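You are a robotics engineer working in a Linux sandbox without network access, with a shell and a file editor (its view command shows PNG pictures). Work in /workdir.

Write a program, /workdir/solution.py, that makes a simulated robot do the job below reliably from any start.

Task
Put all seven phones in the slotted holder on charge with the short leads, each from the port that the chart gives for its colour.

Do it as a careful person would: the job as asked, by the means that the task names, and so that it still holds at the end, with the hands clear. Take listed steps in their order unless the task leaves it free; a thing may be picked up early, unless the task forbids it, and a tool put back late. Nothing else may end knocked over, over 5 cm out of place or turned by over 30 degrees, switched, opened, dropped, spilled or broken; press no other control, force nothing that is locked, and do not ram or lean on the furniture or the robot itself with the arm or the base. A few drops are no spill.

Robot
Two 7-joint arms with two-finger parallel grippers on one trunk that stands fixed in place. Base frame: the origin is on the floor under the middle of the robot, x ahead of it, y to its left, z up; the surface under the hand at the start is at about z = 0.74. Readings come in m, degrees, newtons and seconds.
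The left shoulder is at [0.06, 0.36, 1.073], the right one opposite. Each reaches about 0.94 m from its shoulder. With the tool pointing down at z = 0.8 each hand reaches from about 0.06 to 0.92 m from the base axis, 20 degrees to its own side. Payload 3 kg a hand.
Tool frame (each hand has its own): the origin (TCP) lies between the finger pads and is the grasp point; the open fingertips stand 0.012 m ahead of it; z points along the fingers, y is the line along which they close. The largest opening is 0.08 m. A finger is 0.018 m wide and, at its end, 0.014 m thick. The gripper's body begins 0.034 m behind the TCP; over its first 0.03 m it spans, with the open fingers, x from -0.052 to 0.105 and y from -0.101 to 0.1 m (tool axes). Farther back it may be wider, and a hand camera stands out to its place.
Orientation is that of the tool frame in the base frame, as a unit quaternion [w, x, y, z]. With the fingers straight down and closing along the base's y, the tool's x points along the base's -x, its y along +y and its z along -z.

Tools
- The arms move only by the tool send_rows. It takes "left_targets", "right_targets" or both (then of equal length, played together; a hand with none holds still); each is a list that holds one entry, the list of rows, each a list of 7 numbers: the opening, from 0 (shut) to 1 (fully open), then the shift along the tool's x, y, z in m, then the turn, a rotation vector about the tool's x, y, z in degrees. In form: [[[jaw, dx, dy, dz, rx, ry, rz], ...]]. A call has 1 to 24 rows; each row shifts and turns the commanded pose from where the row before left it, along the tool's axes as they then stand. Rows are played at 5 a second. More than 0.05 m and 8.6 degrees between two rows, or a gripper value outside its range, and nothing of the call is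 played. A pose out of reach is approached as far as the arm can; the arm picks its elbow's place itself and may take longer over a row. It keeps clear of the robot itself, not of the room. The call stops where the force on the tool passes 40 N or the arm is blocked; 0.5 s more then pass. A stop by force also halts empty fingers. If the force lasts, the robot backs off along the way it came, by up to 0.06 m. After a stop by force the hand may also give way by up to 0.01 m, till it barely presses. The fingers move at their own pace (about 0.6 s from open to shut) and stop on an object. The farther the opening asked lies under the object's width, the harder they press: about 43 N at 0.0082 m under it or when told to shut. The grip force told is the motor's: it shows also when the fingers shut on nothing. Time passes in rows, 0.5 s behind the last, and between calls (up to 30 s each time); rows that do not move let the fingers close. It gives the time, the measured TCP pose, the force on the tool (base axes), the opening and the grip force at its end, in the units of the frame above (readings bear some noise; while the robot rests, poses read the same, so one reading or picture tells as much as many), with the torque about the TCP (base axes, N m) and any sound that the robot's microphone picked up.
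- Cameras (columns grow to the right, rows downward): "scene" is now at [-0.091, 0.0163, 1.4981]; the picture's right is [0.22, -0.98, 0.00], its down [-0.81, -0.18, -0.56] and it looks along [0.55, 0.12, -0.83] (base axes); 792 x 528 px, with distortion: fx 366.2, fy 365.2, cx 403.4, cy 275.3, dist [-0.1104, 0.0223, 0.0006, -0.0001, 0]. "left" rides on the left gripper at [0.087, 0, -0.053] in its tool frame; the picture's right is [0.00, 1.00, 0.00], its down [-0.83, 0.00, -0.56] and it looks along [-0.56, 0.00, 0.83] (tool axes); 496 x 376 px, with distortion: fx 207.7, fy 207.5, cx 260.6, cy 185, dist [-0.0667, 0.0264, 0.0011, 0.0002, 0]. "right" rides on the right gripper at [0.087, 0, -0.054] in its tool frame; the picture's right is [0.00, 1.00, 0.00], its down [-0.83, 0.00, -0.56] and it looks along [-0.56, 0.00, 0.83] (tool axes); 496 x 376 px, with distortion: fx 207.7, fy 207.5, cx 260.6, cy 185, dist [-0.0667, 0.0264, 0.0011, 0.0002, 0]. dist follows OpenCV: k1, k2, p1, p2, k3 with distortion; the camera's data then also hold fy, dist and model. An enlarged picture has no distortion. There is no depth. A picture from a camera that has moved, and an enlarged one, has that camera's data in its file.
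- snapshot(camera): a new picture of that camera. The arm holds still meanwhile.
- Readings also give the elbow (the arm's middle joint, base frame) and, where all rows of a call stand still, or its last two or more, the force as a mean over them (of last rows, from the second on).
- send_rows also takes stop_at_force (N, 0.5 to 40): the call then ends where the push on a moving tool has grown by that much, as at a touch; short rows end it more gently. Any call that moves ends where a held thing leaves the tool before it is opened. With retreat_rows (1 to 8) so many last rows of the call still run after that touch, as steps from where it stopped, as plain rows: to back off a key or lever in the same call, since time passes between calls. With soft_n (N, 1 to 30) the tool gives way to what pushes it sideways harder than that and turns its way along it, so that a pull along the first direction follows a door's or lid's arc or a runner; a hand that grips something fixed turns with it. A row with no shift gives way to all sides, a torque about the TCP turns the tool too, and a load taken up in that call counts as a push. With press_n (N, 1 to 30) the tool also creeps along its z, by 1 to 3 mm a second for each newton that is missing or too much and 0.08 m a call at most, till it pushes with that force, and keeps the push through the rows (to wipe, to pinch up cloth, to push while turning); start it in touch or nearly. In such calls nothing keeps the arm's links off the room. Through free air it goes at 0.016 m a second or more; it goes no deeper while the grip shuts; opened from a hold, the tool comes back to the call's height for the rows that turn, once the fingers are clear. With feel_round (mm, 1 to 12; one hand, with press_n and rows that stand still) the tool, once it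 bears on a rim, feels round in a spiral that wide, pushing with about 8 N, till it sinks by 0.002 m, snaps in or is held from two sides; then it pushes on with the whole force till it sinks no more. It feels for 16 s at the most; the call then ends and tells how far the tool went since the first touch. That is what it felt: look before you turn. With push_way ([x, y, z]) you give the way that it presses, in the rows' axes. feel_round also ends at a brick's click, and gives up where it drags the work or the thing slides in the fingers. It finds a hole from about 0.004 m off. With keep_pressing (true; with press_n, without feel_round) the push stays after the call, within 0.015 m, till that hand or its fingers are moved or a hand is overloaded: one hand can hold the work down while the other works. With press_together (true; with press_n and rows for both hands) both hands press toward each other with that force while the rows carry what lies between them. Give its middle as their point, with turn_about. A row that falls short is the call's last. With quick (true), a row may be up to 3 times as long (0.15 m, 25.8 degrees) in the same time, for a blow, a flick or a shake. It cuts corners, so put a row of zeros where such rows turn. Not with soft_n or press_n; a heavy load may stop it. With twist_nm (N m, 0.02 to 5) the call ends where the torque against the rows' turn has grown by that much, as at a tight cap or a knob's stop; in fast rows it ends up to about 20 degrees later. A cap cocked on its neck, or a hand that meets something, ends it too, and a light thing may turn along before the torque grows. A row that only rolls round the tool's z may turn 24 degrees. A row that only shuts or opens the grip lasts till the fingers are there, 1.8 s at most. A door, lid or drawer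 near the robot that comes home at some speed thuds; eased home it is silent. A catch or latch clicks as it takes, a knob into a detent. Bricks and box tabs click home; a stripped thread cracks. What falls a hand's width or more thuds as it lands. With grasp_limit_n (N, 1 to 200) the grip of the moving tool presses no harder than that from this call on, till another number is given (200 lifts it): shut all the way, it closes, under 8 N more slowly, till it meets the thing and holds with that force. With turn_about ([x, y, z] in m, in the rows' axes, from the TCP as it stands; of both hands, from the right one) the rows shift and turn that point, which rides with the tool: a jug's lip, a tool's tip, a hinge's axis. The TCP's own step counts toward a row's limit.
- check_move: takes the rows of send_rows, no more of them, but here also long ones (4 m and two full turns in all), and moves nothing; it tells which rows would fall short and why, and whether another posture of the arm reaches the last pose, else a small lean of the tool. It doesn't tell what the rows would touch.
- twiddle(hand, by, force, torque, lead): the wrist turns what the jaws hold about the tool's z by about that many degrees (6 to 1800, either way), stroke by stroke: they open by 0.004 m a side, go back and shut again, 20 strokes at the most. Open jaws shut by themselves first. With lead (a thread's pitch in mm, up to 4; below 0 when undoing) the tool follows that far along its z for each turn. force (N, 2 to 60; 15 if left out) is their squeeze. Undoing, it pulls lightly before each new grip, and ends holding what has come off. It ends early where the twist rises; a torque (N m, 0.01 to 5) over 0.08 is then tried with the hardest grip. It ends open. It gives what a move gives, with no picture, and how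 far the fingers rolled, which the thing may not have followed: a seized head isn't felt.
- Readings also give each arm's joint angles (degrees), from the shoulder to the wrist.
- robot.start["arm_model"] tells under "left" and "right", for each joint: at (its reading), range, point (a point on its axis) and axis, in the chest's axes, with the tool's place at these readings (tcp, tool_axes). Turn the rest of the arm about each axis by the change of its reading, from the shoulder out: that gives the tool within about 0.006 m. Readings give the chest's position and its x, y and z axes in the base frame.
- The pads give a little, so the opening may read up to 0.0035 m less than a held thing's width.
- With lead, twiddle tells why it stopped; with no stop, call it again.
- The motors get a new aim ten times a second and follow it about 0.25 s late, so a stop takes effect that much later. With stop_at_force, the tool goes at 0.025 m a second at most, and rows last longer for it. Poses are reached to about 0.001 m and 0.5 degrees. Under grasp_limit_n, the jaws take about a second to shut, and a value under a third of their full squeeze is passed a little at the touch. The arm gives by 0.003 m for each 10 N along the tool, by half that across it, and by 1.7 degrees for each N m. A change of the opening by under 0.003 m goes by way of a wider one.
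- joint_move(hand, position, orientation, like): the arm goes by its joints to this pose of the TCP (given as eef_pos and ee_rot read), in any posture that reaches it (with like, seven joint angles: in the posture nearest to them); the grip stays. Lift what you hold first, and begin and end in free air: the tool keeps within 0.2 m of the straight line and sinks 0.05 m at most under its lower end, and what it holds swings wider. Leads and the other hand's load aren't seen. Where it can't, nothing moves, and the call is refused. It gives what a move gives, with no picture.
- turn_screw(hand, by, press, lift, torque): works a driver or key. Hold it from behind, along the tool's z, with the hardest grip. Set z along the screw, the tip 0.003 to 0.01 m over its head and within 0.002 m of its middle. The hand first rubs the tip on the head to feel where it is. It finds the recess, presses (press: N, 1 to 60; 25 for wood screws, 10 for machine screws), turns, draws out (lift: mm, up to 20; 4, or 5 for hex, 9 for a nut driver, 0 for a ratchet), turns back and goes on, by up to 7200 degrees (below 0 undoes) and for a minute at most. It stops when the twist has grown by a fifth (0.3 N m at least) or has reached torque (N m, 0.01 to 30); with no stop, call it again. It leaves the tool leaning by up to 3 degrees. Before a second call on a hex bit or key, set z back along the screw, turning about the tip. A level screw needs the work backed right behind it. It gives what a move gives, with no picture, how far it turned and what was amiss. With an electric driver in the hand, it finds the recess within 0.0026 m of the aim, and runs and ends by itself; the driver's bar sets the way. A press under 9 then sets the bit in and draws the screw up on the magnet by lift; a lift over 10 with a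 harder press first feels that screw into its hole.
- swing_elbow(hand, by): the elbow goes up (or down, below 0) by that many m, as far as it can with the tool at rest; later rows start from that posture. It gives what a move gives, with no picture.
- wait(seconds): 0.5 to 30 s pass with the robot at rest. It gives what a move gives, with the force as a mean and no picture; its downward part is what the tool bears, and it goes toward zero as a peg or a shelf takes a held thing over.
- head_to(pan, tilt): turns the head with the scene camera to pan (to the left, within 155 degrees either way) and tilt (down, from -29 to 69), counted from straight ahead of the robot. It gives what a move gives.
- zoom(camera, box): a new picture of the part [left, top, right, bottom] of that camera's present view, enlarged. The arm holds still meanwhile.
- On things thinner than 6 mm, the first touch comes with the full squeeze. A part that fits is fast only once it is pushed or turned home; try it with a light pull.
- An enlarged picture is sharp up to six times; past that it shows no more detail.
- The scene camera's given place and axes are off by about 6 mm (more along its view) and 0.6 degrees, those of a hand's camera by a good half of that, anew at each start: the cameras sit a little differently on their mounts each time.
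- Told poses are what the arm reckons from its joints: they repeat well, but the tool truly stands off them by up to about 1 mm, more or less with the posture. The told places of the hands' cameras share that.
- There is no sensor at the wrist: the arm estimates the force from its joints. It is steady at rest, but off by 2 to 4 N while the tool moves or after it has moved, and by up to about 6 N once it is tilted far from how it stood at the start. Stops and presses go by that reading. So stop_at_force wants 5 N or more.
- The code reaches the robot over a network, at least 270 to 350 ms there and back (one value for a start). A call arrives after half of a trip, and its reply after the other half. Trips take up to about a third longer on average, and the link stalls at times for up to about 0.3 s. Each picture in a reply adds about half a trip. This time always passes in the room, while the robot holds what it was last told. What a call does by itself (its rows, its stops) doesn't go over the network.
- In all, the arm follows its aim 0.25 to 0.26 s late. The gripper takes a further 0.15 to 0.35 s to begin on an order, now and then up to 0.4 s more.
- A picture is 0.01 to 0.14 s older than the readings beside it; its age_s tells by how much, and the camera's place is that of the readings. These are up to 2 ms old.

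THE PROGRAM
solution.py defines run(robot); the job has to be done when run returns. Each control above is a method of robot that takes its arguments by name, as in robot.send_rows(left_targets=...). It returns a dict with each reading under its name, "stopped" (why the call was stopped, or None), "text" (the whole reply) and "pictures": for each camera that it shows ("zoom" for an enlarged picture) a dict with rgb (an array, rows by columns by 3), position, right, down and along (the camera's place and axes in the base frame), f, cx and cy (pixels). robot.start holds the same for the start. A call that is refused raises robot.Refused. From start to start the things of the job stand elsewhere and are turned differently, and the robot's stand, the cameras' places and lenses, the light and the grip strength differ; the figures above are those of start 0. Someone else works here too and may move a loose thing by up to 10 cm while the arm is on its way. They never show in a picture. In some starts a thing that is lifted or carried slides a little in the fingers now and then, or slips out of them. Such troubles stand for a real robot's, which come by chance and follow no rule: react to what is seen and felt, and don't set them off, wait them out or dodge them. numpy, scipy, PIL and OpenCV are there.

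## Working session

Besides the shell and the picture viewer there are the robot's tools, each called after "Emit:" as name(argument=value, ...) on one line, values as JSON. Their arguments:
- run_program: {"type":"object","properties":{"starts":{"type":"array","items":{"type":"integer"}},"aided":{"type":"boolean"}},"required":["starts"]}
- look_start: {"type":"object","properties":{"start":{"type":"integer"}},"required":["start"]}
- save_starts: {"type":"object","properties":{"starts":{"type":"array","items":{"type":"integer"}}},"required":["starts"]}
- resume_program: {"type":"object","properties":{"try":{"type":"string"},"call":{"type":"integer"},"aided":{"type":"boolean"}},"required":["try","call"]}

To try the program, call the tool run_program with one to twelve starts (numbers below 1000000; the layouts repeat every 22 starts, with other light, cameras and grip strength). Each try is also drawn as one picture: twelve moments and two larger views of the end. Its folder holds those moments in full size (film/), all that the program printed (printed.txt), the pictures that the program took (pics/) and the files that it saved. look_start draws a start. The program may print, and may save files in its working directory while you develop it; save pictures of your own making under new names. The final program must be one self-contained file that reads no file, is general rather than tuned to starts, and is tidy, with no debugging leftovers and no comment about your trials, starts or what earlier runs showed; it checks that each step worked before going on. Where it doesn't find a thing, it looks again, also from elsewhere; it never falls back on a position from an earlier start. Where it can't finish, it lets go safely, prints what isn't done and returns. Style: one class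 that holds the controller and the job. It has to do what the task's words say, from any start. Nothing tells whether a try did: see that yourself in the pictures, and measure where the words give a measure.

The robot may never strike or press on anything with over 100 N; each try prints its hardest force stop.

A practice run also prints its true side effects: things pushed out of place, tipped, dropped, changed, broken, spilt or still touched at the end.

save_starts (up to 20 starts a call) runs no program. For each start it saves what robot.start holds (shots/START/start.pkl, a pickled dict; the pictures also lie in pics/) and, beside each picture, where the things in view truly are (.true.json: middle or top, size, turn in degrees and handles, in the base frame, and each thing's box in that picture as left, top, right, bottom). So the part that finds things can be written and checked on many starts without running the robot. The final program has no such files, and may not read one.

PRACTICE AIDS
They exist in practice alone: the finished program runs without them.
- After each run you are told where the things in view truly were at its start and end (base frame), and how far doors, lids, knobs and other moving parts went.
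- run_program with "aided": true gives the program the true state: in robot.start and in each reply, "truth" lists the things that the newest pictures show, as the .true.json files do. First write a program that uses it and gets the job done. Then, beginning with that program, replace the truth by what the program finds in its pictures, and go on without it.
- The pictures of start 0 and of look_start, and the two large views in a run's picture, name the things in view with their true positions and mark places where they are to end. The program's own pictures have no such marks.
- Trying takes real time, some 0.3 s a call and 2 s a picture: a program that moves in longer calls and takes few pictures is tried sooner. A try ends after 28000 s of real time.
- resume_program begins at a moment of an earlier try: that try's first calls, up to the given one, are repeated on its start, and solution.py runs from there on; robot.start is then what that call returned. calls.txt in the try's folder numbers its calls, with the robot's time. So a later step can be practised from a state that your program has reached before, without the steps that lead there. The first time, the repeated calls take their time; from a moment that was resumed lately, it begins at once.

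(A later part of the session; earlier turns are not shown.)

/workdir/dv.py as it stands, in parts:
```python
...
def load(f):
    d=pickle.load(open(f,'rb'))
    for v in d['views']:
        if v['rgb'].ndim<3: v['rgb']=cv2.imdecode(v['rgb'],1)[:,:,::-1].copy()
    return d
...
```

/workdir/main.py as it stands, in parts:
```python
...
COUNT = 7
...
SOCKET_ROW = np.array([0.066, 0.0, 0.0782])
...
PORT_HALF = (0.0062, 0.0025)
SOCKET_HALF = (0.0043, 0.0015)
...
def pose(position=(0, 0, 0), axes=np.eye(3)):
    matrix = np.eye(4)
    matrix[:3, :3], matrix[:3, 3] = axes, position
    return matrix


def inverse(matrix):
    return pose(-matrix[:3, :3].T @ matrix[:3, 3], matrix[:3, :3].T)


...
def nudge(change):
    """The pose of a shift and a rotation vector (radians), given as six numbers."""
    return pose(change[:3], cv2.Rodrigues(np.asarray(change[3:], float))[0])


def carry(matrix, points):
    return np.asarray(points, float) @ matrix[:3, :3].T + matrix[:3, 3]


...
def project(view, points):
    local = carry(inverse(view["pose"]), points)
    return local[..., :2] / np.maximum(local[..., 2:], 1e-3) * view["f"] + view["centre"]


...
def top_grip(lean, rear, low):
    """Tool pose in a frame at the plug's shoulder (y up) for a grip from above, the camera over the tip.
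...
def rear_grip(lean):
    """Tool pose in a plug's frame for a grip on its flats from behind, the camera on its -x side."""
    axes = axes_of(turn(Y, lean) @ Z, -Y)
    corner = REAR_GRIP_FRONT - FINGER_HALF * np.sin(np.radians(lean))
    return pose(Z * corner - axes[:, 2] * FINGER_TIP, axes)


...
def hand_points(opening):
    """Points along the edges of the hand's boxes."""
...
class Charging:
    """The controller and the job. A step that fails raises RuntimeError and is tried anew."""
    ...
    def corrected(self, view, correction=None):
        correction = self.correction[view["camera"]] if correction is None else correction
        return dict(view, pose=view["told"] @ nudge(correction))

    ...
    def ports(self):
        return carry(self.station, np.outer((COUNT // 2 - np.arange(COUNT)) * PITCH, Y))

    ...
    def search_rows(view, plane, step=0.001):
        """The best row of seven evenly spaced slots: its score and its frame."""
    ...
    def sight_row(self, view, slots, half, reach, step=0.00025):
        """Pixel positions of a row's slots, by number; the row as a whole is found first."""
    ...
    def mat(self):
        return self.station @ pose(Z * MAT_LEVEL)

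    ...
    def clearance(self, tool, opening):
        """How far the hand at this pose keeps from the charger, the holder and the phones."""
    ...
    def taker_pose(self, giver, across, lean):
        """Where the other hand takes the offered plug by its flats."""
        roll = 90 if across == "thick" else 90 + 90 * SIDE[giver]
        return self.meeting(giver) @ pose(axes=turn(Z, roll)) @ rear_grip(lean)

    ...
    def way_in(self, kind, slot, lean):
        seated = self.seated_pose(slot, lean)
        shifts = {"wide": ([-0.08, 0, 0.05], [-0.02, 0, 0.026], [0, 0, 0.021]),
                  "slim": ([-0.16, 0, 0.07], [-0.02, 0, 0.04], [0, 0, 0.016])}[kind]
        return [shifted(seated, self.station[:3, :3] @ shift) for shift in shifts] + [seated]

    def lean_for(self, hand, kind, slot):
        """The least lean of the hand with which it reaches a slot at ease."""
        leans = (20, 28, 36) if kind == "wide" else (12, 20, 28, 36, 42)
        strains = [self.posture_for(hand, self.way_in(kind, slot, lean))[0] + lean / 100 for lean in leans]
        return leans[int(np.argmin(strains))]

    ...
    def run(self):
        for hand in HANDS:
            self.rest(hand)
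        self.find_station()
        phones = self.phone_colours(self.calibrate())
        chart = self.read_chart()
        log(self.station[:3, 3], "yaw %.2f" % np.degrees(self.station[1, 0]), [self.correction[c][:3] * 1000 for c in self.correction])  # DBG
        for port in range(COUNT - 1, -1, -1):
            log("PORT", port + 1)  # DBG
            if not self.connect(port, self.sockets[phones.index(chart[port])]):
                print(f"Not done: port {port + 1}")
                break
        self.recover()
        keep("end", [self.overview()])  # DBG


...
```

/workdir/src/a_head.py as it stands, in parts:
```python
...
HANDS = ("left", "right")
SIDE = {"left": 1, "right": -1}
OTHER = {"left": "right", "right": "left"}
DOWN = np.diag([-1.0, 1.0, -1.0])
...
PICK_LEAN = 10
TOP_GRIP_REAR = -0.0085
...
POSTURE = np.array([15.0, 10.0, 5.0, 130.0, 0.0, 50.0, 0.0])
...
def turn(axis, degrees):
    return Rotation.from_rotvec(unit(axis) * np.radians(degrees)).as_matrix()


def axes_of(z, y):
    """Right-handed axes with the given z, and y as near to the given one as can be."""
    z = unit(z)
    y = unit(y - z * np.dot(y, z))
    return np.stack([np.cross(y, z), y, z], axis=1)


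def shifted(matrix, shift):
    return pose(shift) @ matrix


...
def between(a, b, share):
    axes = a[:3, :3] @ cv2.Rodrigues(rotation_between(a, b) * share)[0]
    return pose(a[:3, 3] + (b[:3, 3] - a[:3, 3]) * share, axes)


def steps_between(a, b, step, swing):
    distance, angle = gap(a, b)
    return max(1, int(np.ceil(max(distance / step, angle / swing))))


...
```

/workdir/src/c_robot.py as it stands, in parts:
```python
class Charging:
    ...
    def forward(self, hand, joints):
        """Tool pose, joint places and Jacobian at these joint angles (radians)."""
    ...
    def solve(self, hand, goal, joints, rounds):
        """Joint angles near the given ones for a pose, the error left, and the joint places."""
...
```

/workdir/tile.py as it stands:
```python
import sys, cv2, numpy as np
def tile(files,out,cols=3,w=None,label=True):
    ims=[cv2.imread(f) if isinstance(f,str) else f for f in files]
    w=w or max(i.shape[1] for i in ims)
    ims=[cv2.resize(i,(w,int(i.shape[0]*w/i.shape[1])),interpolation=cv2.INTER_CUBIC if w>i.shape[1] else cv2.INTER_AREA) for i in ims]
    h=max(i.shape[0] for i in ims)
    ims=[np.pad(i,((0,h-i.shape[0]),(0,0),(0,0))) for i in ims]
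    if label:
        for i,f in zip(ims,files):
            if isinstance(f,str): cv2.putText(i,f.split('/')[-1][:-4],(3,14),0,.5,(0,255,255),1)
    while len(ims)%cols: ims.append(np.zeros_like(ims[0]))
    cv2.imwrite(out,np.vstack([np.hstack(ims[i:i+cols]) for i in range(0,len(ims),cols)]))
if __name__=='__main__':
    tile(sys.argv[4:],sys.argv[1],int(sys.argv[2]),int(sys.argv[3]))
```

View /workdir/viz/a.png

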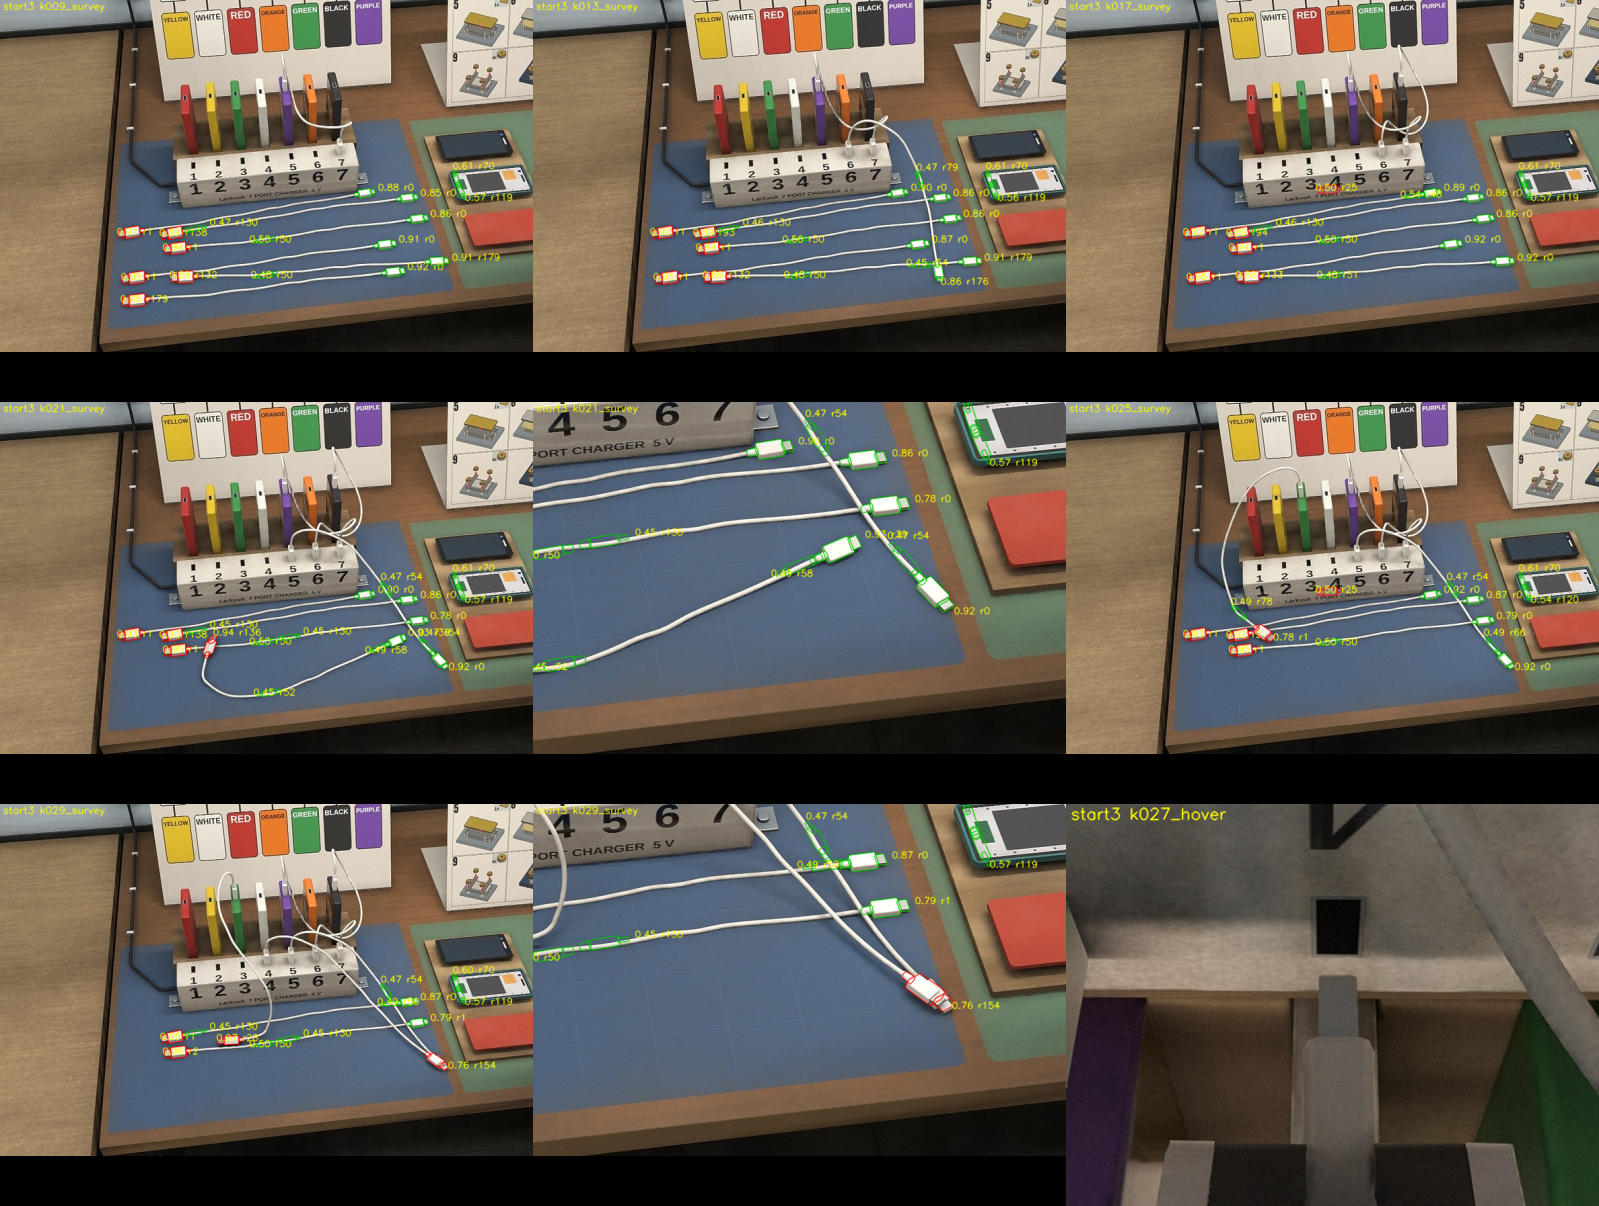

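```bash
cd /workdir && cat > t15.py <<'E'
from dv import *
import main
TR={'009_start0':(.568,.065),'009_start1':(.568,.115),'010_start0':(.568,.065),'010_start10':(.718,-.035),'010_start2':(.568,-.085),'010_start3':(.618,-.035),'010_start5':(.668,-.035)}
def ba(c,views,S,heights,pix,cam,shot,z0=.0005):
    shots,numbers,pixels=(np.array(x) for x in zip(*S))
    cameras=list(c.correction); station=c.station; ports=carry(inverse(station),c.ports()); n=len(views)
    sig=np.array([[.006,.006,.015,.01,.01,.01] if k=='scene' else [.0035]*3+[.006]*3 for k in cameras])*cam
    def unpack(v): return station@nudge([*v[:3],0,0,v[3]]),ports+SOCKET_ROW+v[4:25].reshape(-1,3),v[25:43].reshape(-1,6),v[43:].reshape(-1,6)
    def res(v):
        place,so,co,pe=unpack(v); pts=carry(place,np.vstack([ports,so]))
        seen=np.array([project(c.corrected(w,co[cameras.index(w['camera'])]+pe[i]),pts) for i,w in enumerate(views)])
        return np.concatenate([(seen[shots,numbers]-pixels).ravel()/pix,v[4:25]/.001,(place[2,3]-np.array(heights))/z0,(co/sig).ravel(),(pe/np.repeat(shot,3)).ravel()])
    f=least_squares(res,np.zeros(43+6*n),x_scale=.001,loss='soft_l1',f_scale=2)
    return unpack(f.x),np.median(abs(f.fun[:2*len(S)]))*pix
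data={}
for k,xy in TR.items():
    D=pickle.load(open('runs/%s/D.pkl'%k,'rb')); V=D['cal']
    c=Charging(R); c.station=pose([*xy,.8015]); c.sockets=c.ports()+SOCKET_ROW
    S=[]
    for i,v in enumerate(map(c.corrected,V)):
        for first,slots,half in ((0,c.ports(),PORT_HALF),(COUNT,c.sockets,SOCKET_HALF)):
            S+=[(i,first+n,p) for n,p in c.sight_row(v,slots,half,.018).items()]
    data[k]=(c,V,S); print(k,len(S),end='; ')
pickle.dump({k:v[1:] for k,v in data.items()},open('cal.pkl','wb'))
for pix,cam,shot in ((.4,1,(1e-5,1e-5)),(.4,1,(.0003,.0005)),(.4,1,(.0006,.002)),(.4,1,(.001,.004))):
    print('\n',pix,cam,shot)
    for k,(c,V,S) in data.items():
        (pl,so,co,pe),e=ba(c,V,S,[.802,.802],pix,cam,shot)
        print(k,'%.2f'%e,((pl[:3,3]-c.station[:3,3])*1000).round(1),'yaw %.2f'%np.degrees(pl[1,0]),'so',((so-carry(inverse(c.station),c.ports())).mean(0)*1000).round(1),[(x*[1000,1000,1000,57,57,57]).round(1).tolist() for x in co[1:]])
E
python3 t15.py
```

```text
009_start0 98; 009_start1 93; 010_start0 98; 010_start10 97; 010_start2 94; 010_start3 94; 010_start5 80; 
 0.4 1 (1e-05, 1e-05)
009_start0 0.20 [ 0.   0.3 -1. ] yaw 0.16 so [66.   0.1 78. ] [[1.8, -2.3, 2.3, -0.2, -0.0, -0.3], [-0.7, 0.4, 3.0, 0.0, 0.5, 0.0]]
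009_start1 0.22 [-0.8 -0.1 -0.7] yaw 0.09 so [66.   0.2 78. ] [[3.2, -4.0, 5.2, -0.5, 0.4, 0.0], [-2.1, -0.0, 2.0, 0.0, -0.1, 0.1]]
010_start0 0.18 [0.2 0.3 3.7] yaw -0.31 so [66.  0. 78.] [[2.0, -0.1, -1.5, -0.2, -0.2, 0.2], [-0.6, 3.2, -0.8, 0.0, 0.4, 0.4]]
010_start10 0.13 [-0.   0.8  0.5] yaw -0.29 so [65.9 -0.1 78.2] [[0.8, 0.8, 2.0, -0.1, -0.2, 0.3], [0.8, -0.3, 3.6, -0.2, -0.1, 0.4]]
010_start2 0.34 [-1.6  0.5  3. ] yaw -0.34 so [65.8  0.1 78.3] [[3.7, 2.0, -2.9, 0.1, -0.1, 0.2], [-2.3, -5.2, 1.2, -1.0, 0.1, 0.4]]
010_start3 0.15 [-0.1 -0.1  0.4] yaw 0.02 so [66.1 -0.1 78. ] [[-0.6, 2.4, -4.1, 0.2, -0.2, -0.4], [1.4, 2.5, 5.3, -0.1, 0.1, 0.2]]
010_start5 0.26 [-0.3  1.   0.6] yaw -0.46 so [67.1 -1.3 77. ] [[-0.5, 4.9, -4.6, 0.4, 0.3, 0.4], [3.6, 0.5, -6.7, -0.1, -0.3, 0.4]]

 0.4 1 (0.0003, 0.0005)
009_start0 0.04 [0.  0.4 0.4] yaw -0.01 so [66.   0.1 78.1] [[2.1, -1.7, 1.1, -0.2, -0.1, -0.1], [-0.7, 1.1, 1.7, 0.1, 0.5, 0.1]]
009_start1 0.08 [-0.7 -0.2  0.5] yaw 0.04 so [66.   0.2 78. ] [[3.2, -3.0, 4.3, -0.5, 0.4, 0.1], [-2.6, 0.4, 1.1, -0.0, -0.0, 0.2]]
010_start0 0.05 [0.1 0.3 0.6] yaw -0.10 so [66.1  0.1 77.9] [[2.2, -2.1, 1.0, -0.2, -0.2, -0.0], [-0.7, 1.3, 1.5, 0.0, 0.5, 0.2]]
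010_start10 0.08 [-0.   0.6  0.5] yaw 0.07 so [65.9 -0.  78.1] [[0.2, 0.8, 2.0, -0.1, -0.1, 0.0], [-0.1, 0.0, 3.5, -0.2, 0.1, 0.2]]
010_start2 0.18 [-1.5  0.8  0.7] yaw -0.05 so [66.   0.2 78.2] [[3.8, 0.6, -1.0, 0.1, 0.0, -0.0], [-2.2, -5.2, 3.3, -0.6, 0.2, 0.1]]
010_start3 0.10 [-0.1 -0.2  0.5] yaw -0.03 so [66.1 -0.1 78. ] [[-0.9, 2.3, -4.2, 0.2, -0.2, -0.3], [0.9, 2.6, 5.3, -0.1, 0.2, 0.3]]
010_start5 0.26 [-0.4  0.9  0.5] yaw -0.81 so [66.9 -1.3 77.1] [[-0.7, 4.4, -4.6, 0.3, 0.2, 0.7], [3.7, 0.6, -6.7, -0.1, -0.4, 0.7]]

 0.4 1 (0.0006, 0.002)
009_start0 0.03 [0.  0.4 0.5] yaw -0.04 so [66.   0.1 78. ] [[2.1, -1.6, 1.1, -0.2, -0.1, -0.1], [-0.7, 1.3, 1.6, 0.1, 0.5, 0.2]]
009_start1 0.08 [-0.7 -0.4  0.5] yaw 0.05 so [66.   0.2 78. ] [[3.0, -3.2, 4.2, -0.5, 0.4, 0.1], [-2.8, 0.2, 1.0, -0.1, 0.0, 0.1]]
010_start0 0.04 [0.2 0.4 0.5] yaw -0.04 so [66.1  0.1 77.9] [[2.2, -2.1, 1.1, -0.3, -0.1, -0.1], [-0.7, 1.5, 1.7, 0.1, 0.5, 0.2]]
010_start10 0.07 [-0.1  0.6  0.5] yaw 0.14 so [65.9 -0.  78.1] [[0.1, 0.6, 2.0, -0.1, -0.0, -0.1], [-0.2, 0.1, 3.4, -0.1, 0.1, 0.1]]
010_start2 0.17 [-1.4  1.1  0.6] yaw 0.03 so [66.   0.2 78.2] [[4.0, 0.6, -0.9, 0.1, 0.0, -0.1], [-1.9, -5.8, 3.4, -0.8, 0.2, 0.1]]
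010_start3 0.09 [-0.1 -0.4  0.5] yaw -0.02 so [66.1 -0.1 78. ] [[-1.1, 2.2, -4.1, 0.1, -0.1, -0.3], [0.6, 2.6, 5.3, -0.1, 0.2, 0.3]]
010_start5 0.29 [-0.2  0.2  0.5] yaw -0.78 so [66.8 -1.3 77.1] [[-1.7, 3.9, -4.5, 0.1, 0.3, 0.6], [2.8, 0.6, -6.6, -0.1, -0.4, 0.7]]

 0.4 1 (0.001, 0.004)
009_start0 0.03 [0.  0.4 0.5] yaw -0.04 so [66.   0.1 78.1] [[2.1, -1.5, 1.0, -0.2, -0.1, -0.1], [-0.7, 1.3, 1.6, 0.1, 0.5, 0.1]]
009_start1 0.09 [-0.8 -0.6  0.5] yaw 0.06 so [66.   0.2 78.1] [[2.7, -3.3, 4.1, -0.5, 0.4, 0.1], [-3.0, 0.1, 0.9, -0.1, 0.0, 0.1]]
010_start0 0.04 [0.3 0.4 0.5] yaw -0.03 so [66.   0.1 78. ] [[2.2, -2.1, 1.1, -0.2, -0.1, -0.1], [-0.7, 1.5, 1.7, 0.1, 0.5, 0.1]]
010_start10 0.07 [-0.3  0.6  0.5] yaw 0.16 so [65.9 -0.  78.1] [[0.2, 0.5, 1.8, -0.1, -0.0, -0.1], [-0.2, 0.1, 3.3, -0.1, 0.1, 0.1]]
010_start2 0.18 [-1.3  1.4  0.5] yaw 0.06 so [65.9  0.2 78.3] [[4.3, 0.6, -0.8, 0.0, 0.0, -0.1], [-1.5, -6.0, 3.4, -0.8, 0.1, 0.0]]
010_start3 0.09 [-0.1 -0.5  0.5] yaw -0.02 so [66.1 -0.1 78. ] [[-1.2, 2.0, -4.1, 0.1, -0.1, -0.3], [0.5, 2.5, 5.2, -0.1, 0.2, 0.3]]
010_start5 0.26 [0.1 0.8 0.5] yaw -0.66 so [67.  -0.9 77.2] [[-0.7, 4.0, -4.3, 0.1, 0.2, 0.4], [3.5, -0.5, -6.9, -0.4, -0.3, 0.5]]
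```

```bash
cd /workdir && cat >> t15.py <<'E'
print()
for k in ('010_start2','010_start5'):
    c,V,S=data[k]
    (pl,so,co,pe),e=ba(c,V,S,[.802,.802],.4,1,(.0006,.002))
    cams=list(c.correction); pts=carry(pl,np.vstack([carry(inverse(c.station),c.ports()),so]))
    for i,w in enumerate(V):
        px=project(c.corrected(w,co[cams.index(w['camera'])]+pe[i]),pts)
        print(k,w['camera'],(pe[i]*[1000,1000,1000,57,57,57]).round(1),[(n,round(float(np.linalg.norm(px[n]-p)),1)) for j,n,p in S if j==i])
import time
for k,(c,V,S) in data.items():
    o=[]
    for v in (V[0],V[1],V[4]):
        sc,st=c.search_rows(c.corrected(v),pose([*c.station[:2,3],.8016]))
        o.append('%.2f %s'%(sc,((st-c.station)[:2,3]*1000).round(0) if st is not None else None))
    print(k,o)
E
sed -i 's/^for pix,cam,shot in .*/for pix,cam,shot in ():/' t15.py; python3 t15.py
```

```text
009_start0 98; 009_start1 93; 010_start0 98; 010_start10 97; 010_start2 94; 010_start3 94; 010_start5 80; 
010_start2 scene [-0.  -0.1 -0.  -0.   0.   0. ] [(0, 0.7), (1, 0.5), (2, 0.3), (3, 0.2), (4, 0.6), (5, 0.9), (6, 0.7), (7, 0.4), (8, 0.3), (9, 0.3), (10, 0.6), (11, 0.5), (12, 9.2), (13, 7.2)]
010_start2 left [ 0.1 -0.5 -0.5 -0.1 -0.   0.1] [(0, 0.2), (1, 0.2), (2, 0.3), (3, 0.4), (4, 0.5), (5, 0.8), (6, 0.8), (7, 0.6), (8, 0.3), (9, 0.7), (10, 0.9), (11, 7.5), (12, 10.4), (13, 12.1)]
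010_start2 left [-0.   0.4  0.6  0.  -0.  -0. ] [(0, 0.2), (1, 0.2), (2, 0.3), (3, 0.3), (4, 0.3), (5, 0.3), (6, 0.4), (10, 0.3), (11, 0.1), (12, 0.3), (13, 0.5)]
010_start2 left [-0.1 -0.1 -0.  -0.   0.  -0.1] [(0, 0.2), (1, 0.2), (2, 0.3), (3, 0.4), (4, 0.4), (5, 0.4), (6, 0.4), (7, 0.5), (8, 0.3), (9, 0.3), (10, 0.6), (11, 5.6), (12, 8.1)]
010_start2 right [-0.  -0.1  0.   0.  -0.   0. ] [(0, 0.1), (1, 0.2), (2, 0.2), (3, 0.2), (4, 0.2), (5, 0.2), (6, 0.4), (7, 0.3), (8, 0.1), (9, 0.2), (10, 0.3), (11, 0.5), (12, 0.4), (13, 0.2)]
010_start2 right [-0.1  0.5  0.1 -0.1 -0.  -0. ] [(0, 0.1), (1, 0.1), (2, 0.1), (3, 0.1), (4, 0.1), (5, 0.0), (6, 0.2), (7, 0.3), (8, 0.1), (9, 0.3), (10, 0.4), (11, 0.8), (12, 0.4), (13, 0.4)]
010_start2 right [ 0.2 -0.3 -0.1  0.1  0.1 -0. ] [(0, 0.1), (1, 0.1), (2, 0.1), (3, 0.1), (4, 0.2), (5, 0.2), (6, 0.3), (7, 0.2), (8, 0.2), (9, 0.1), (10, 0.2), (11, 0.2), (12, 0.5), (13, 0.5)]
010_start5 scene [ 0.1  0.1  0.   0.  -0.  -0. ] [(0, 12.9), (1, 12.4), (2, 26.2), (3, 42.0), (7, 62.8), (8, 44.3), (10, 13.3), (11, 13.6)]
010_start5 left [-0.  -0.2 -0.2 -0.  -0.1  0.1] [(0, 0.6), (1, 0.5), (2, 0.5), (3, 0.5), (4, 0.5), (5, 0.6), (6, 0.6), (7, 13.6), (9, 0.3), (10, 0.2), (11, 0.4), (12, 1.8), (13, 2.6)]
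010_start5 left [ 0.1  0.   0.  -0.1  0.   0. ] [(0, 0.1), (1, 0.3), (2, 0.2), (3, 0.1), (4, 0.1), (5, 0.1), (6, 0.1), (7, 0.4), (8, 0.5), (9, 0.4), (10, 0.8)]
010_start5 left [ 0.1  0.2  0.1  0.1 -0.  -0. ] [(0, 0.1), (1, 0.2), (2, 0.2), (3, 0.1), (4, 0.1), (5, 0.3), (6, 0.3), (7, 0.4), (8, 1.2), (9, 0.5), (10, 0.7), (11, 0.4), (12, 2.2)]
010_start5 right [-0.1 -0.  -0.6 -0.  -0.   0. ] [(0, 0.4), (1, 0.3), (2, 0.5), (3, 0.6), (4, 0.5), (5, 0.2), (6, 0.4), (9, 6.3), (10, 0.1), (11, 0.5), (12, 1.4)]
010_start5 right [-0.2 -0.2  0.5  0.1  0.1 -0. ] [(0, 0.4), (1, 0.4), (2, 0.2), (3, 0.1), (4, 0.5), (5, 1.0), (7, 0.1), (8, 0.7), (9, 0.7), (10, 0.7), (11, 1.3), (12, 1.9), (13, 0.7)]
010_start5 right [ 0.3  0.3 -0.  -0.   0.   0.1] [(0, 0.5), (1, 0.6), (2, 0.6), (3, 0.4), (4, 0.2), (5, 0.5), (7, 7.3), (8, 7.7), (9, 1.2), (10, 0.3), (11, 0.6)]
009_start0 ['0.89 [-3.  4.]', '0.91 [-1. -2.]', '0.90 [ 1. -1.]']
009_start1 ['0.90 [-5. -7.]', '0.92 [-1.  3.]', '0.89 [-1. -6.]']
010_start0 ['0.89 [-2.  4.]', '0.91 [-1. -2.]', '0.90 [ 1. -1.]']
010_start10 ['0.90 [-4. 11.]', '0.90 [-2. -1.]', '0.90 [-2.  1.]']
010_start2 ['0.90 [-5.  3.]', '0.89 [1. 2.]', '0.87 [-1. -3.]']
010_start3 ['0.89 [-11.  -6.]', '0.92 [-5. -3.]', '0.92 [-1.  2.]']
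010_start5 ['0.90 [-9. 19.]', '0.91 [ 1. -1.]', '0.88 [-3.  1.]']
```

```bash
cd /workdir && cat > t16.py <<'E'
from dv import *
import sys
c=Charging(R)
def sim(hand,j,path):
    here=c.forward(hand,j)[0]; J=[j]; ok=True
    for goal in path:
        n=steps_between(here,goal,.02,4)
        for s in range(1,n+1):
            j,e,p=c.solve(hand,between(here,goal,s/n),j,6); J.append(j)
            ok&=e<.004
        here=goal
    return np.degrees(J),ok
def starts(hand,P):
    out=[]
    heading=(np.degrees(np.arctan2(-SIDE[hand]*P[1,0],-P[0,0]))+250)%360-250
    for sw in (0,30,-30,60):
      for q5 in (0,90):
        j,e,_=c.solve(hand,P,np.radians(POSTURE+[sw,0,-sw,0,q5,0,heading+20-q5]),60)
        if e<.002: out.append(j)
    return out
PERM=[1,3,0,5,2,6,4]
if __name__=='__main__':
 for xy in ((0.568,0.115),(0.568,0.065),(0.568,-0.085),(0.718,0.065),(0.718,-0.035)):
    c.station=pose([*xy,0.802]); c.sockets=c.ports()+SOCKET_ROW
    for giver,kind,slots in (('left','wide',c.ports()[[0,6]]),('right','slim',c.sockets[[0,6]]),('left','slim',c.sockets[[0,6]])):
      for slot in slots:
        taker=OTHER[giver]; lean=c.lean_for(taker,kind,slot)
        take=c.taker_pose(giver,'width',lean); ready=shifted(take@pose([.03,0,-.04]),Z*.08)
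        way=c.way_in(kind,slot,lean); o=[]
        for det in (None,20,35):
            mid=[] if det is None else [pose(take[:3,3]+Z*.02,turn(Y,lean+det-20)@take[:3,:3]),pose((take[:3,3]+way[0][:3,3])/2+Z*.02,DOWN)]
            r=[sim(taker,j,[ready,take,*mid,*way]) for j in starts(taker,ready)]
            o.append(' '.join(('%3d'%J[:,5].min() if ok else '  X') for J,ok in r))
        print(xy,taker[0],kind,'y%5.2f'%slot[1],lean,' | '.join(o))
E
time python3 t16.py
```

```text
(0.568, 0.115) r wide y 0.23 20   X   X   0   X   X   X   X   2 |   0   X   2   1   X   X   X   2 |   0   X   2   1   X   X   X   2
(0.568, 0.115) r wide y 0.00 20   X   X   0   X   X   X   X   2 |   0   X   2   1   X   X   X   2 |   0   X   2   1   X   X   X   2
(0.568, 0.115) l slim y 0.23 12  16  18 -19  13  22  25   7 |  24  24 -19  20  27  27   7 |  23  24 -19  20  26  27   7
(0.568, 0.115) l slim y 0.00 12  10  10 -19  10  11  11   7 |  26  27 -19  20  29  31   7 |  27  30 -19  20  31  32   7
(0.568, 0.115) r slim y 0.23 28   X   X   X   X  -8   X   X |   X   3   X   3   5   X   3 |   X   3   X   3   5   X   3
(0.568, 0.115) r slim y 0.00 12   1   0   9   8   X   X   X   9 |   8   8   9   9  -1  -3   X   9 |   8   8   9   9  -3  -5   X   9
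(0.568, 0.065) r wide y 0.18 20   X   X   X   X   X   X   X   1 |   5   5   X   4   X   X   X   2 |   5   5   X   4   X   X   X   2
(0.568, 0.065) r wide y-0.05 20   X   X   X  -7   X   X   X   1 |   5   5   X   4   X   X   X   2 |   5   5   X   4   X   X   X   2
(0.568, 0.065) l slim y 0.18 12  13  14 -28  11  17  19 -20   5 |  23  26 -28  17  25  24 -20   5 |  23  26 -28  17  25  24 -20   5
(0.568, 0.065) l slim y-0.05 12   8   8   X   9   6   5   X   5 |  23  24 -28  17  24  24   X   5 |  23  26   X  17  25  24   X   5
(0.568, 0.065) r slim y 0.18 12   2   0   9   7   X   X   X   7 |  13  13   9  11   7   1   X   7 |  13  13   9  11   7   1   X   7
(0.568, 0.065) r slim y-0.05 12   6   5   9   9  -5   X   X   7 |  13  13   9  11   7   1   X   7 |  13  13   9  11   7   1   X   7
(0.568, -0.085) r wide y 0.03 20  -5   X   X  -4   X   X   0 |  12  19   X   9  21  21   0 |  12  19   X   9  23  25   0
(0.568, -0.085) r wide y-0.20 20  -3  -4   X  -2  -5   X  -1 |   0   5   X   0   7  10  -1 |   0   4   X   0   7   9  -1
(0.568, -0.085) l slim y 0.03 12   4   3   9   8   X   X   X   8 |  11  11   9  10   3  -1   X   8 |  11  11   9  10   3  -3   X   8
(0.568, -0.085) l slim y-0.20 20   X   X   2   X   X   X   X   1 |   3   2   2   3   X   X   X   2 |   3   2   2   3   X   X   X   2
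(0.568, -0.085) r slim y 0.03 12   9   9   X   9   8   8   X   6 |  25  25 -24  18  26  27   X   6 |  25  28 -24  18  28  28   X   6
(0.568, -0.085) r slim y-0.20 12  14  16 -24  12  19  22 -19   6 |  24  25 -24  18  27  27 -19   6 |  24  25 -24  18  27  27 -19   6
(0.718, 0.065) r wide y 0.18 28   X   X  -6  -2   X   X   7  12 |  -2   3   6   8   X   X  11  13 |  -2   3   6   8   X   X  11  13
(0.718, 0.065) r wide y-0.05 20   0   4  10  13   X  -6  19  21 |   8  11  14  15  -7   0  19  21 |   8  11  14  15  -7   0  19  21
(0.718, 0.065) l slim y 0.18 12  21  22  26  27  16  17  27  30 |  28  29  31  31  18  20  27  30 |  28  29  31  31  18  20  27  30
(0.718, 0.065) l slim y-0.05 28  -5  -6   5   2   X   X   X  13 |  16  16  15  15   8   6   X  14 |  16  16  15  15   8   6   X  14
(0.718, 0.065) r slim y 0.18 42   X   X   X   X |   8   8   8   8 |   8   8   8   8
(0.718, 0.065) r slim y-0.05 12  13  16  22  24   0   6  28  31 |  14  18  23  25   0   6  28  31 |  14  18  23  25   0   6  28  31
(0.718, -0.035) r wide y 0.08 20   4   5  13  13  -2  -1   X  20 |  20  20  20  20  10  11   X  20 |  20  20  20  20  10  11   X  20
(0.718, -0.035) r wide y-0.15 20   7   7  14  14   1   1   X  20 |  11  11  14  14  10  11   X  20 |  11  11  13  13  10  11   X  20
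(0.718, -0.035) l slim y 0.08 12  15  17  23  25   3   9  29  31 |  17  20  25  26   3   9  29  31 |  17  20  25  26   3   9  29  31
(0.718, -0.035) l slim y-0.15 42   X   X |  12  12 |  12  12
(0.718, -0.035) r slim y 0.08 28   X   X   3   1   X   X   X  13 |  13  13  14  13  -1   0   X  14 |  13  13  14  13  -1   0   X  14
(0.718, -0.035) r slim y-0.15 12  20  21  26  26  13  15  30  30 |  25  26  30  30  14  17  30  30 |  25  26  30  30  14  17  30  30
real	0m18.633s
user	0m18.629s
sys	0m0.032s
```

```bash
cd /workdir && cat > t17.py <<'E'
from t16 import *
import itertools
def frame(side,x,y,h,head,pitch,roll):
    d=turn(Z,side*head)@turn(X,-side*pitch)@Y*side
    return c.mat()@pose([x,y*side,h],axes_of(d,Z)@turn(Z,side*roll))
def q6(hand,P,base):
    # follow from a comfortable upright pose above
    U=pose(P[:3,3]+Z*.08,axes_of(-Z,P[:3,1]) ); j=starts1(hand,U)
    if j is None: return -99
    J,ok=sim(hand,j,[P]); 
    lo,hi=np.degrees(c.arm[hand]['range'].T); m=np.minimum(J[-1]-lo,hi-J[-1])
    return min(J[:,5].min(),m[[0,1,2,4,6]].min(),3*m[3]) if ok else -99
def starts1(hand,P):
    heading=(np.degrees(np.arctan2(-SIDE[hand]*P[1,0],-P[0,0]))+250)%360-250
    j,e,_=c.solve(hand,P,np.radians(POSTURE+[0,0,0,0,0,0,heading+20]),60)
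    return j if e<.002 else None
def low(T,op): return carry(T,hand_points(op))[:,2].min()-.74
res=[]
for x,y,h,head,pitch,roll in itertools.product((-.15,),(0.,),(.14,.2),(0,20,40),(45,60),(0,-20,20)):
    G=[];T=[];CL=[];LO=[]
    for xy in ((0.568,0.115),(0.568,-0.085),(0.718,0.115)):
        c.station=pose([*xy,0.802])
        for giver in HANDS:
            s=SIDE[giver]; F=frame(s,x,y-.5*xy[1]*s,h,head,pitch,roll)
            offer=F@top_grip(PICK_LEAN,TOP_GRIP_REAR,-.003); take=F@pose(axes=turn(Z,90+90*s))@rear_grip(20)
            G.append(q6(giver,offer,0)); T.append(q6(OTHER[giver],take,0))
            CL+=[c.clearance(offer,.03),c.clearance(take,.03)]; LO+=[low(offer,.03),low(take,.03)]
    print((x,y,h,head,pitch,roll),np.round(G).astype(int),np.round(T).astype(int),'%.3f %.3f'%(min(CL),min(LO)))
E
time python3 t17.py
```

```text
(-0.15, 0.0, 0.14, 0, 45, 0) [26 18 20 26 32 18] [ -3  10   9   1 -19  13] 0.080 0.085
(-0.15, 0.0, 0.14, 0, 45, -20) [ 10 -99  -4   9  11 -24] [  4  15  14   7 -23  19] 0.095 0.080
(-0.15, 0.0, 0.14, 0, 45, 20) [39 36 37 39 47 46] [-99   7   7  -7 -11   7] 0.050 0.080
(-0.15, 0.0, 0.14, 0, 60, 0) [27 20 21 26 33 20] [-18   3   2 -19  -6  -3] 0.071 0.060
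(-0.15, 0.0, 0.14, 0, 60, -20) [ 12  -3   2  11  15 -25] [-99   8   7  -6 -10   7] 0.092 0.056
(-0.15, 0.0, 0.14, 0, 60, 20) [39 35 36 38 47 45] [-7 -1 -3 -8  2  1] 0.047 0.056
(-0.15, 0.0, 0.14, 20, 45, 0) [ 13  -3   3  13  16 -18] [16 24 23 17 12 30] 0.087 0.085
(-0.15, 0.0, 0.14, 20, 45, -20) [-99 -99 -99 -99 -99 -99] [21 29 28 22 21 35] 0.071 0.080
(-0.15, 0.0, 0.14, 20, 45, 20) [30 23 24 29 37 26] [12 21 21 14 11 26] 0.061 0.080
(-0.15, 0.0, 0.14, 20, 60, 0) [ 14   1   5  13  17 -24] [ 2 16 15  6  8 19] 0.079 0.060
(-0.15, 0.0, 0.14, 20, 60, -20) [-99 -99 -99 -99 -99 -99] [12 22 21 14 11 26] 0.096 0.056
(-0.15, 0.0, 0.14, 20, 60, 20) [29 22 23 28 36 24] [-1 12 11  1 10 15] 0.055 0.056
(-0.15, 0.0, 0.14, 40, 45, 0) [ -1 -99 -99  -2 -99 -99] [30 36 36 31 37 44] 0.064 0.085
(-0.15, 0.0, 0.14, 40, 45, -20) [-99 -99 -99 -99 -99 -99] [35 40 39 36 43 48] 0.056 0.080
(-0.15, 0.0, 0.14, 40, 45, 20) [ 17   6   8  16  21 -16] [27 33 33 28 33 41] 0.076 0.080
(-0.15, 0.0, 0.14, 40, 60, 0) [ -1 -99 -99 -99 -99 -99] [21 29 28 22 27 35] 0.091 0.060
(-0.15, 0.0, 0.14, 40, 60, -20) [-99 -99 -99 -99 -99 -99] [27 34 33 29 33 41] 0.077 0.056
(-0.15, 0.0, 0.14, 40, 60, 20) [ 16   5   8  15  20 -23] [15 24 24 17 24 30] 0.068 0.056
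(-0.15, 0.0, 0.2, 0, 45, 0) [33 26 27 32 40 30] [  4  10  10   6 -12  20] 0.102 0.145
(-0.15, 0.0, 0.2, 0, 45, -20) [ 11   5   6  10  20 -24] [10 16 15 11  8 25] 0.132 0.140
(-0.15, 0.0, 0.2, 0, 45, 20) [48 44 45 48 55 53] [ 2  7  7  3 -2 17] 0.082 0.140
(-0.15, 0.0, 0.2, 0, 60, 0) [33 27 28 33 41 31] [-5  1  1 -3  2 10] 0.095 0.120
(-0.15, 0.0, 0.2, 0, 60, -20) [ 13   7   9  13  23 -29] [ 1  7  7  3  0 16] 0.120 0.116
(-0.15, 0.0, 0.2, 0, 60, 20) [48 43 44 47 54 52] [ 2  2  2  1  9 10] 0.073 0.116
(-0.15, 0.0, 0.2, 20, 45, 0) [ 16   9  10  15  24 -19] [22 29 28 23 25 37] 0.122 0.145
(-0.15, 0.0, 0.2, 20, 45, -20) [-99 -99 -99 -99   0 -99] [27 34 33 28 31 42] 0.111 0.140
(-0.15, 0.0, 0.2, 20, 45, 20) [37 30 31 36 44 35] [19 26 25 20 22 34] 0.096 0.140
(-0.15, 0.0, 0.2, 20, 60, 0) [16 10 11 15 25  3] [12 19 18 13 17 27] 0.115 0.120
(-0.15, 0.0, 0.2, 20, 60, -20) [-99 -99 -99 -99   4 -99] [19 26 25 20 22 33] 0.125 0.116
(-0.15, 0.0, 0.2, 20, 60, 20) [36 29 30 35 43 34] [10 16 15 11 18 23] 0.091 0.116
(-0.15, 0.0, 0.2, 40, 45, 0) [-99 -99 -99  -4   6 -31] [38 44 43 39 44 51] 0.105 0.145
(-0.15, 0.0, 0.2, 40, 45, -20) [-99 -99 -99 -99 -99 -99] [42 48 47 43 50 55] 0.087 0.140
(-0.15, 0.0, 0.2, 40, 45, 20) [20 13 15 20 28 11] [35 41 40 36 41 48] 0.119 0.140
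(-0.15, 0.0, 0.2, 40, 60, 0) [-99 -99 -99 -99   7 -99] [28 35 34 29 34 42] 0.118 0.120
(-0.15, 0.0, 0.2, 40, 60, -20) [-99 -99 -99 -99 -99 -99] [35 41 40 36 40 48] 0.104 0.116
(-0.15, 0.0, 0.2, 40, 60, 20) [18 12 13 18 27 10] [24 30 29 25 32 37] 0.115 0.116
real	0m6.379s
user	0m6.192s
sys	0m0.063s
```

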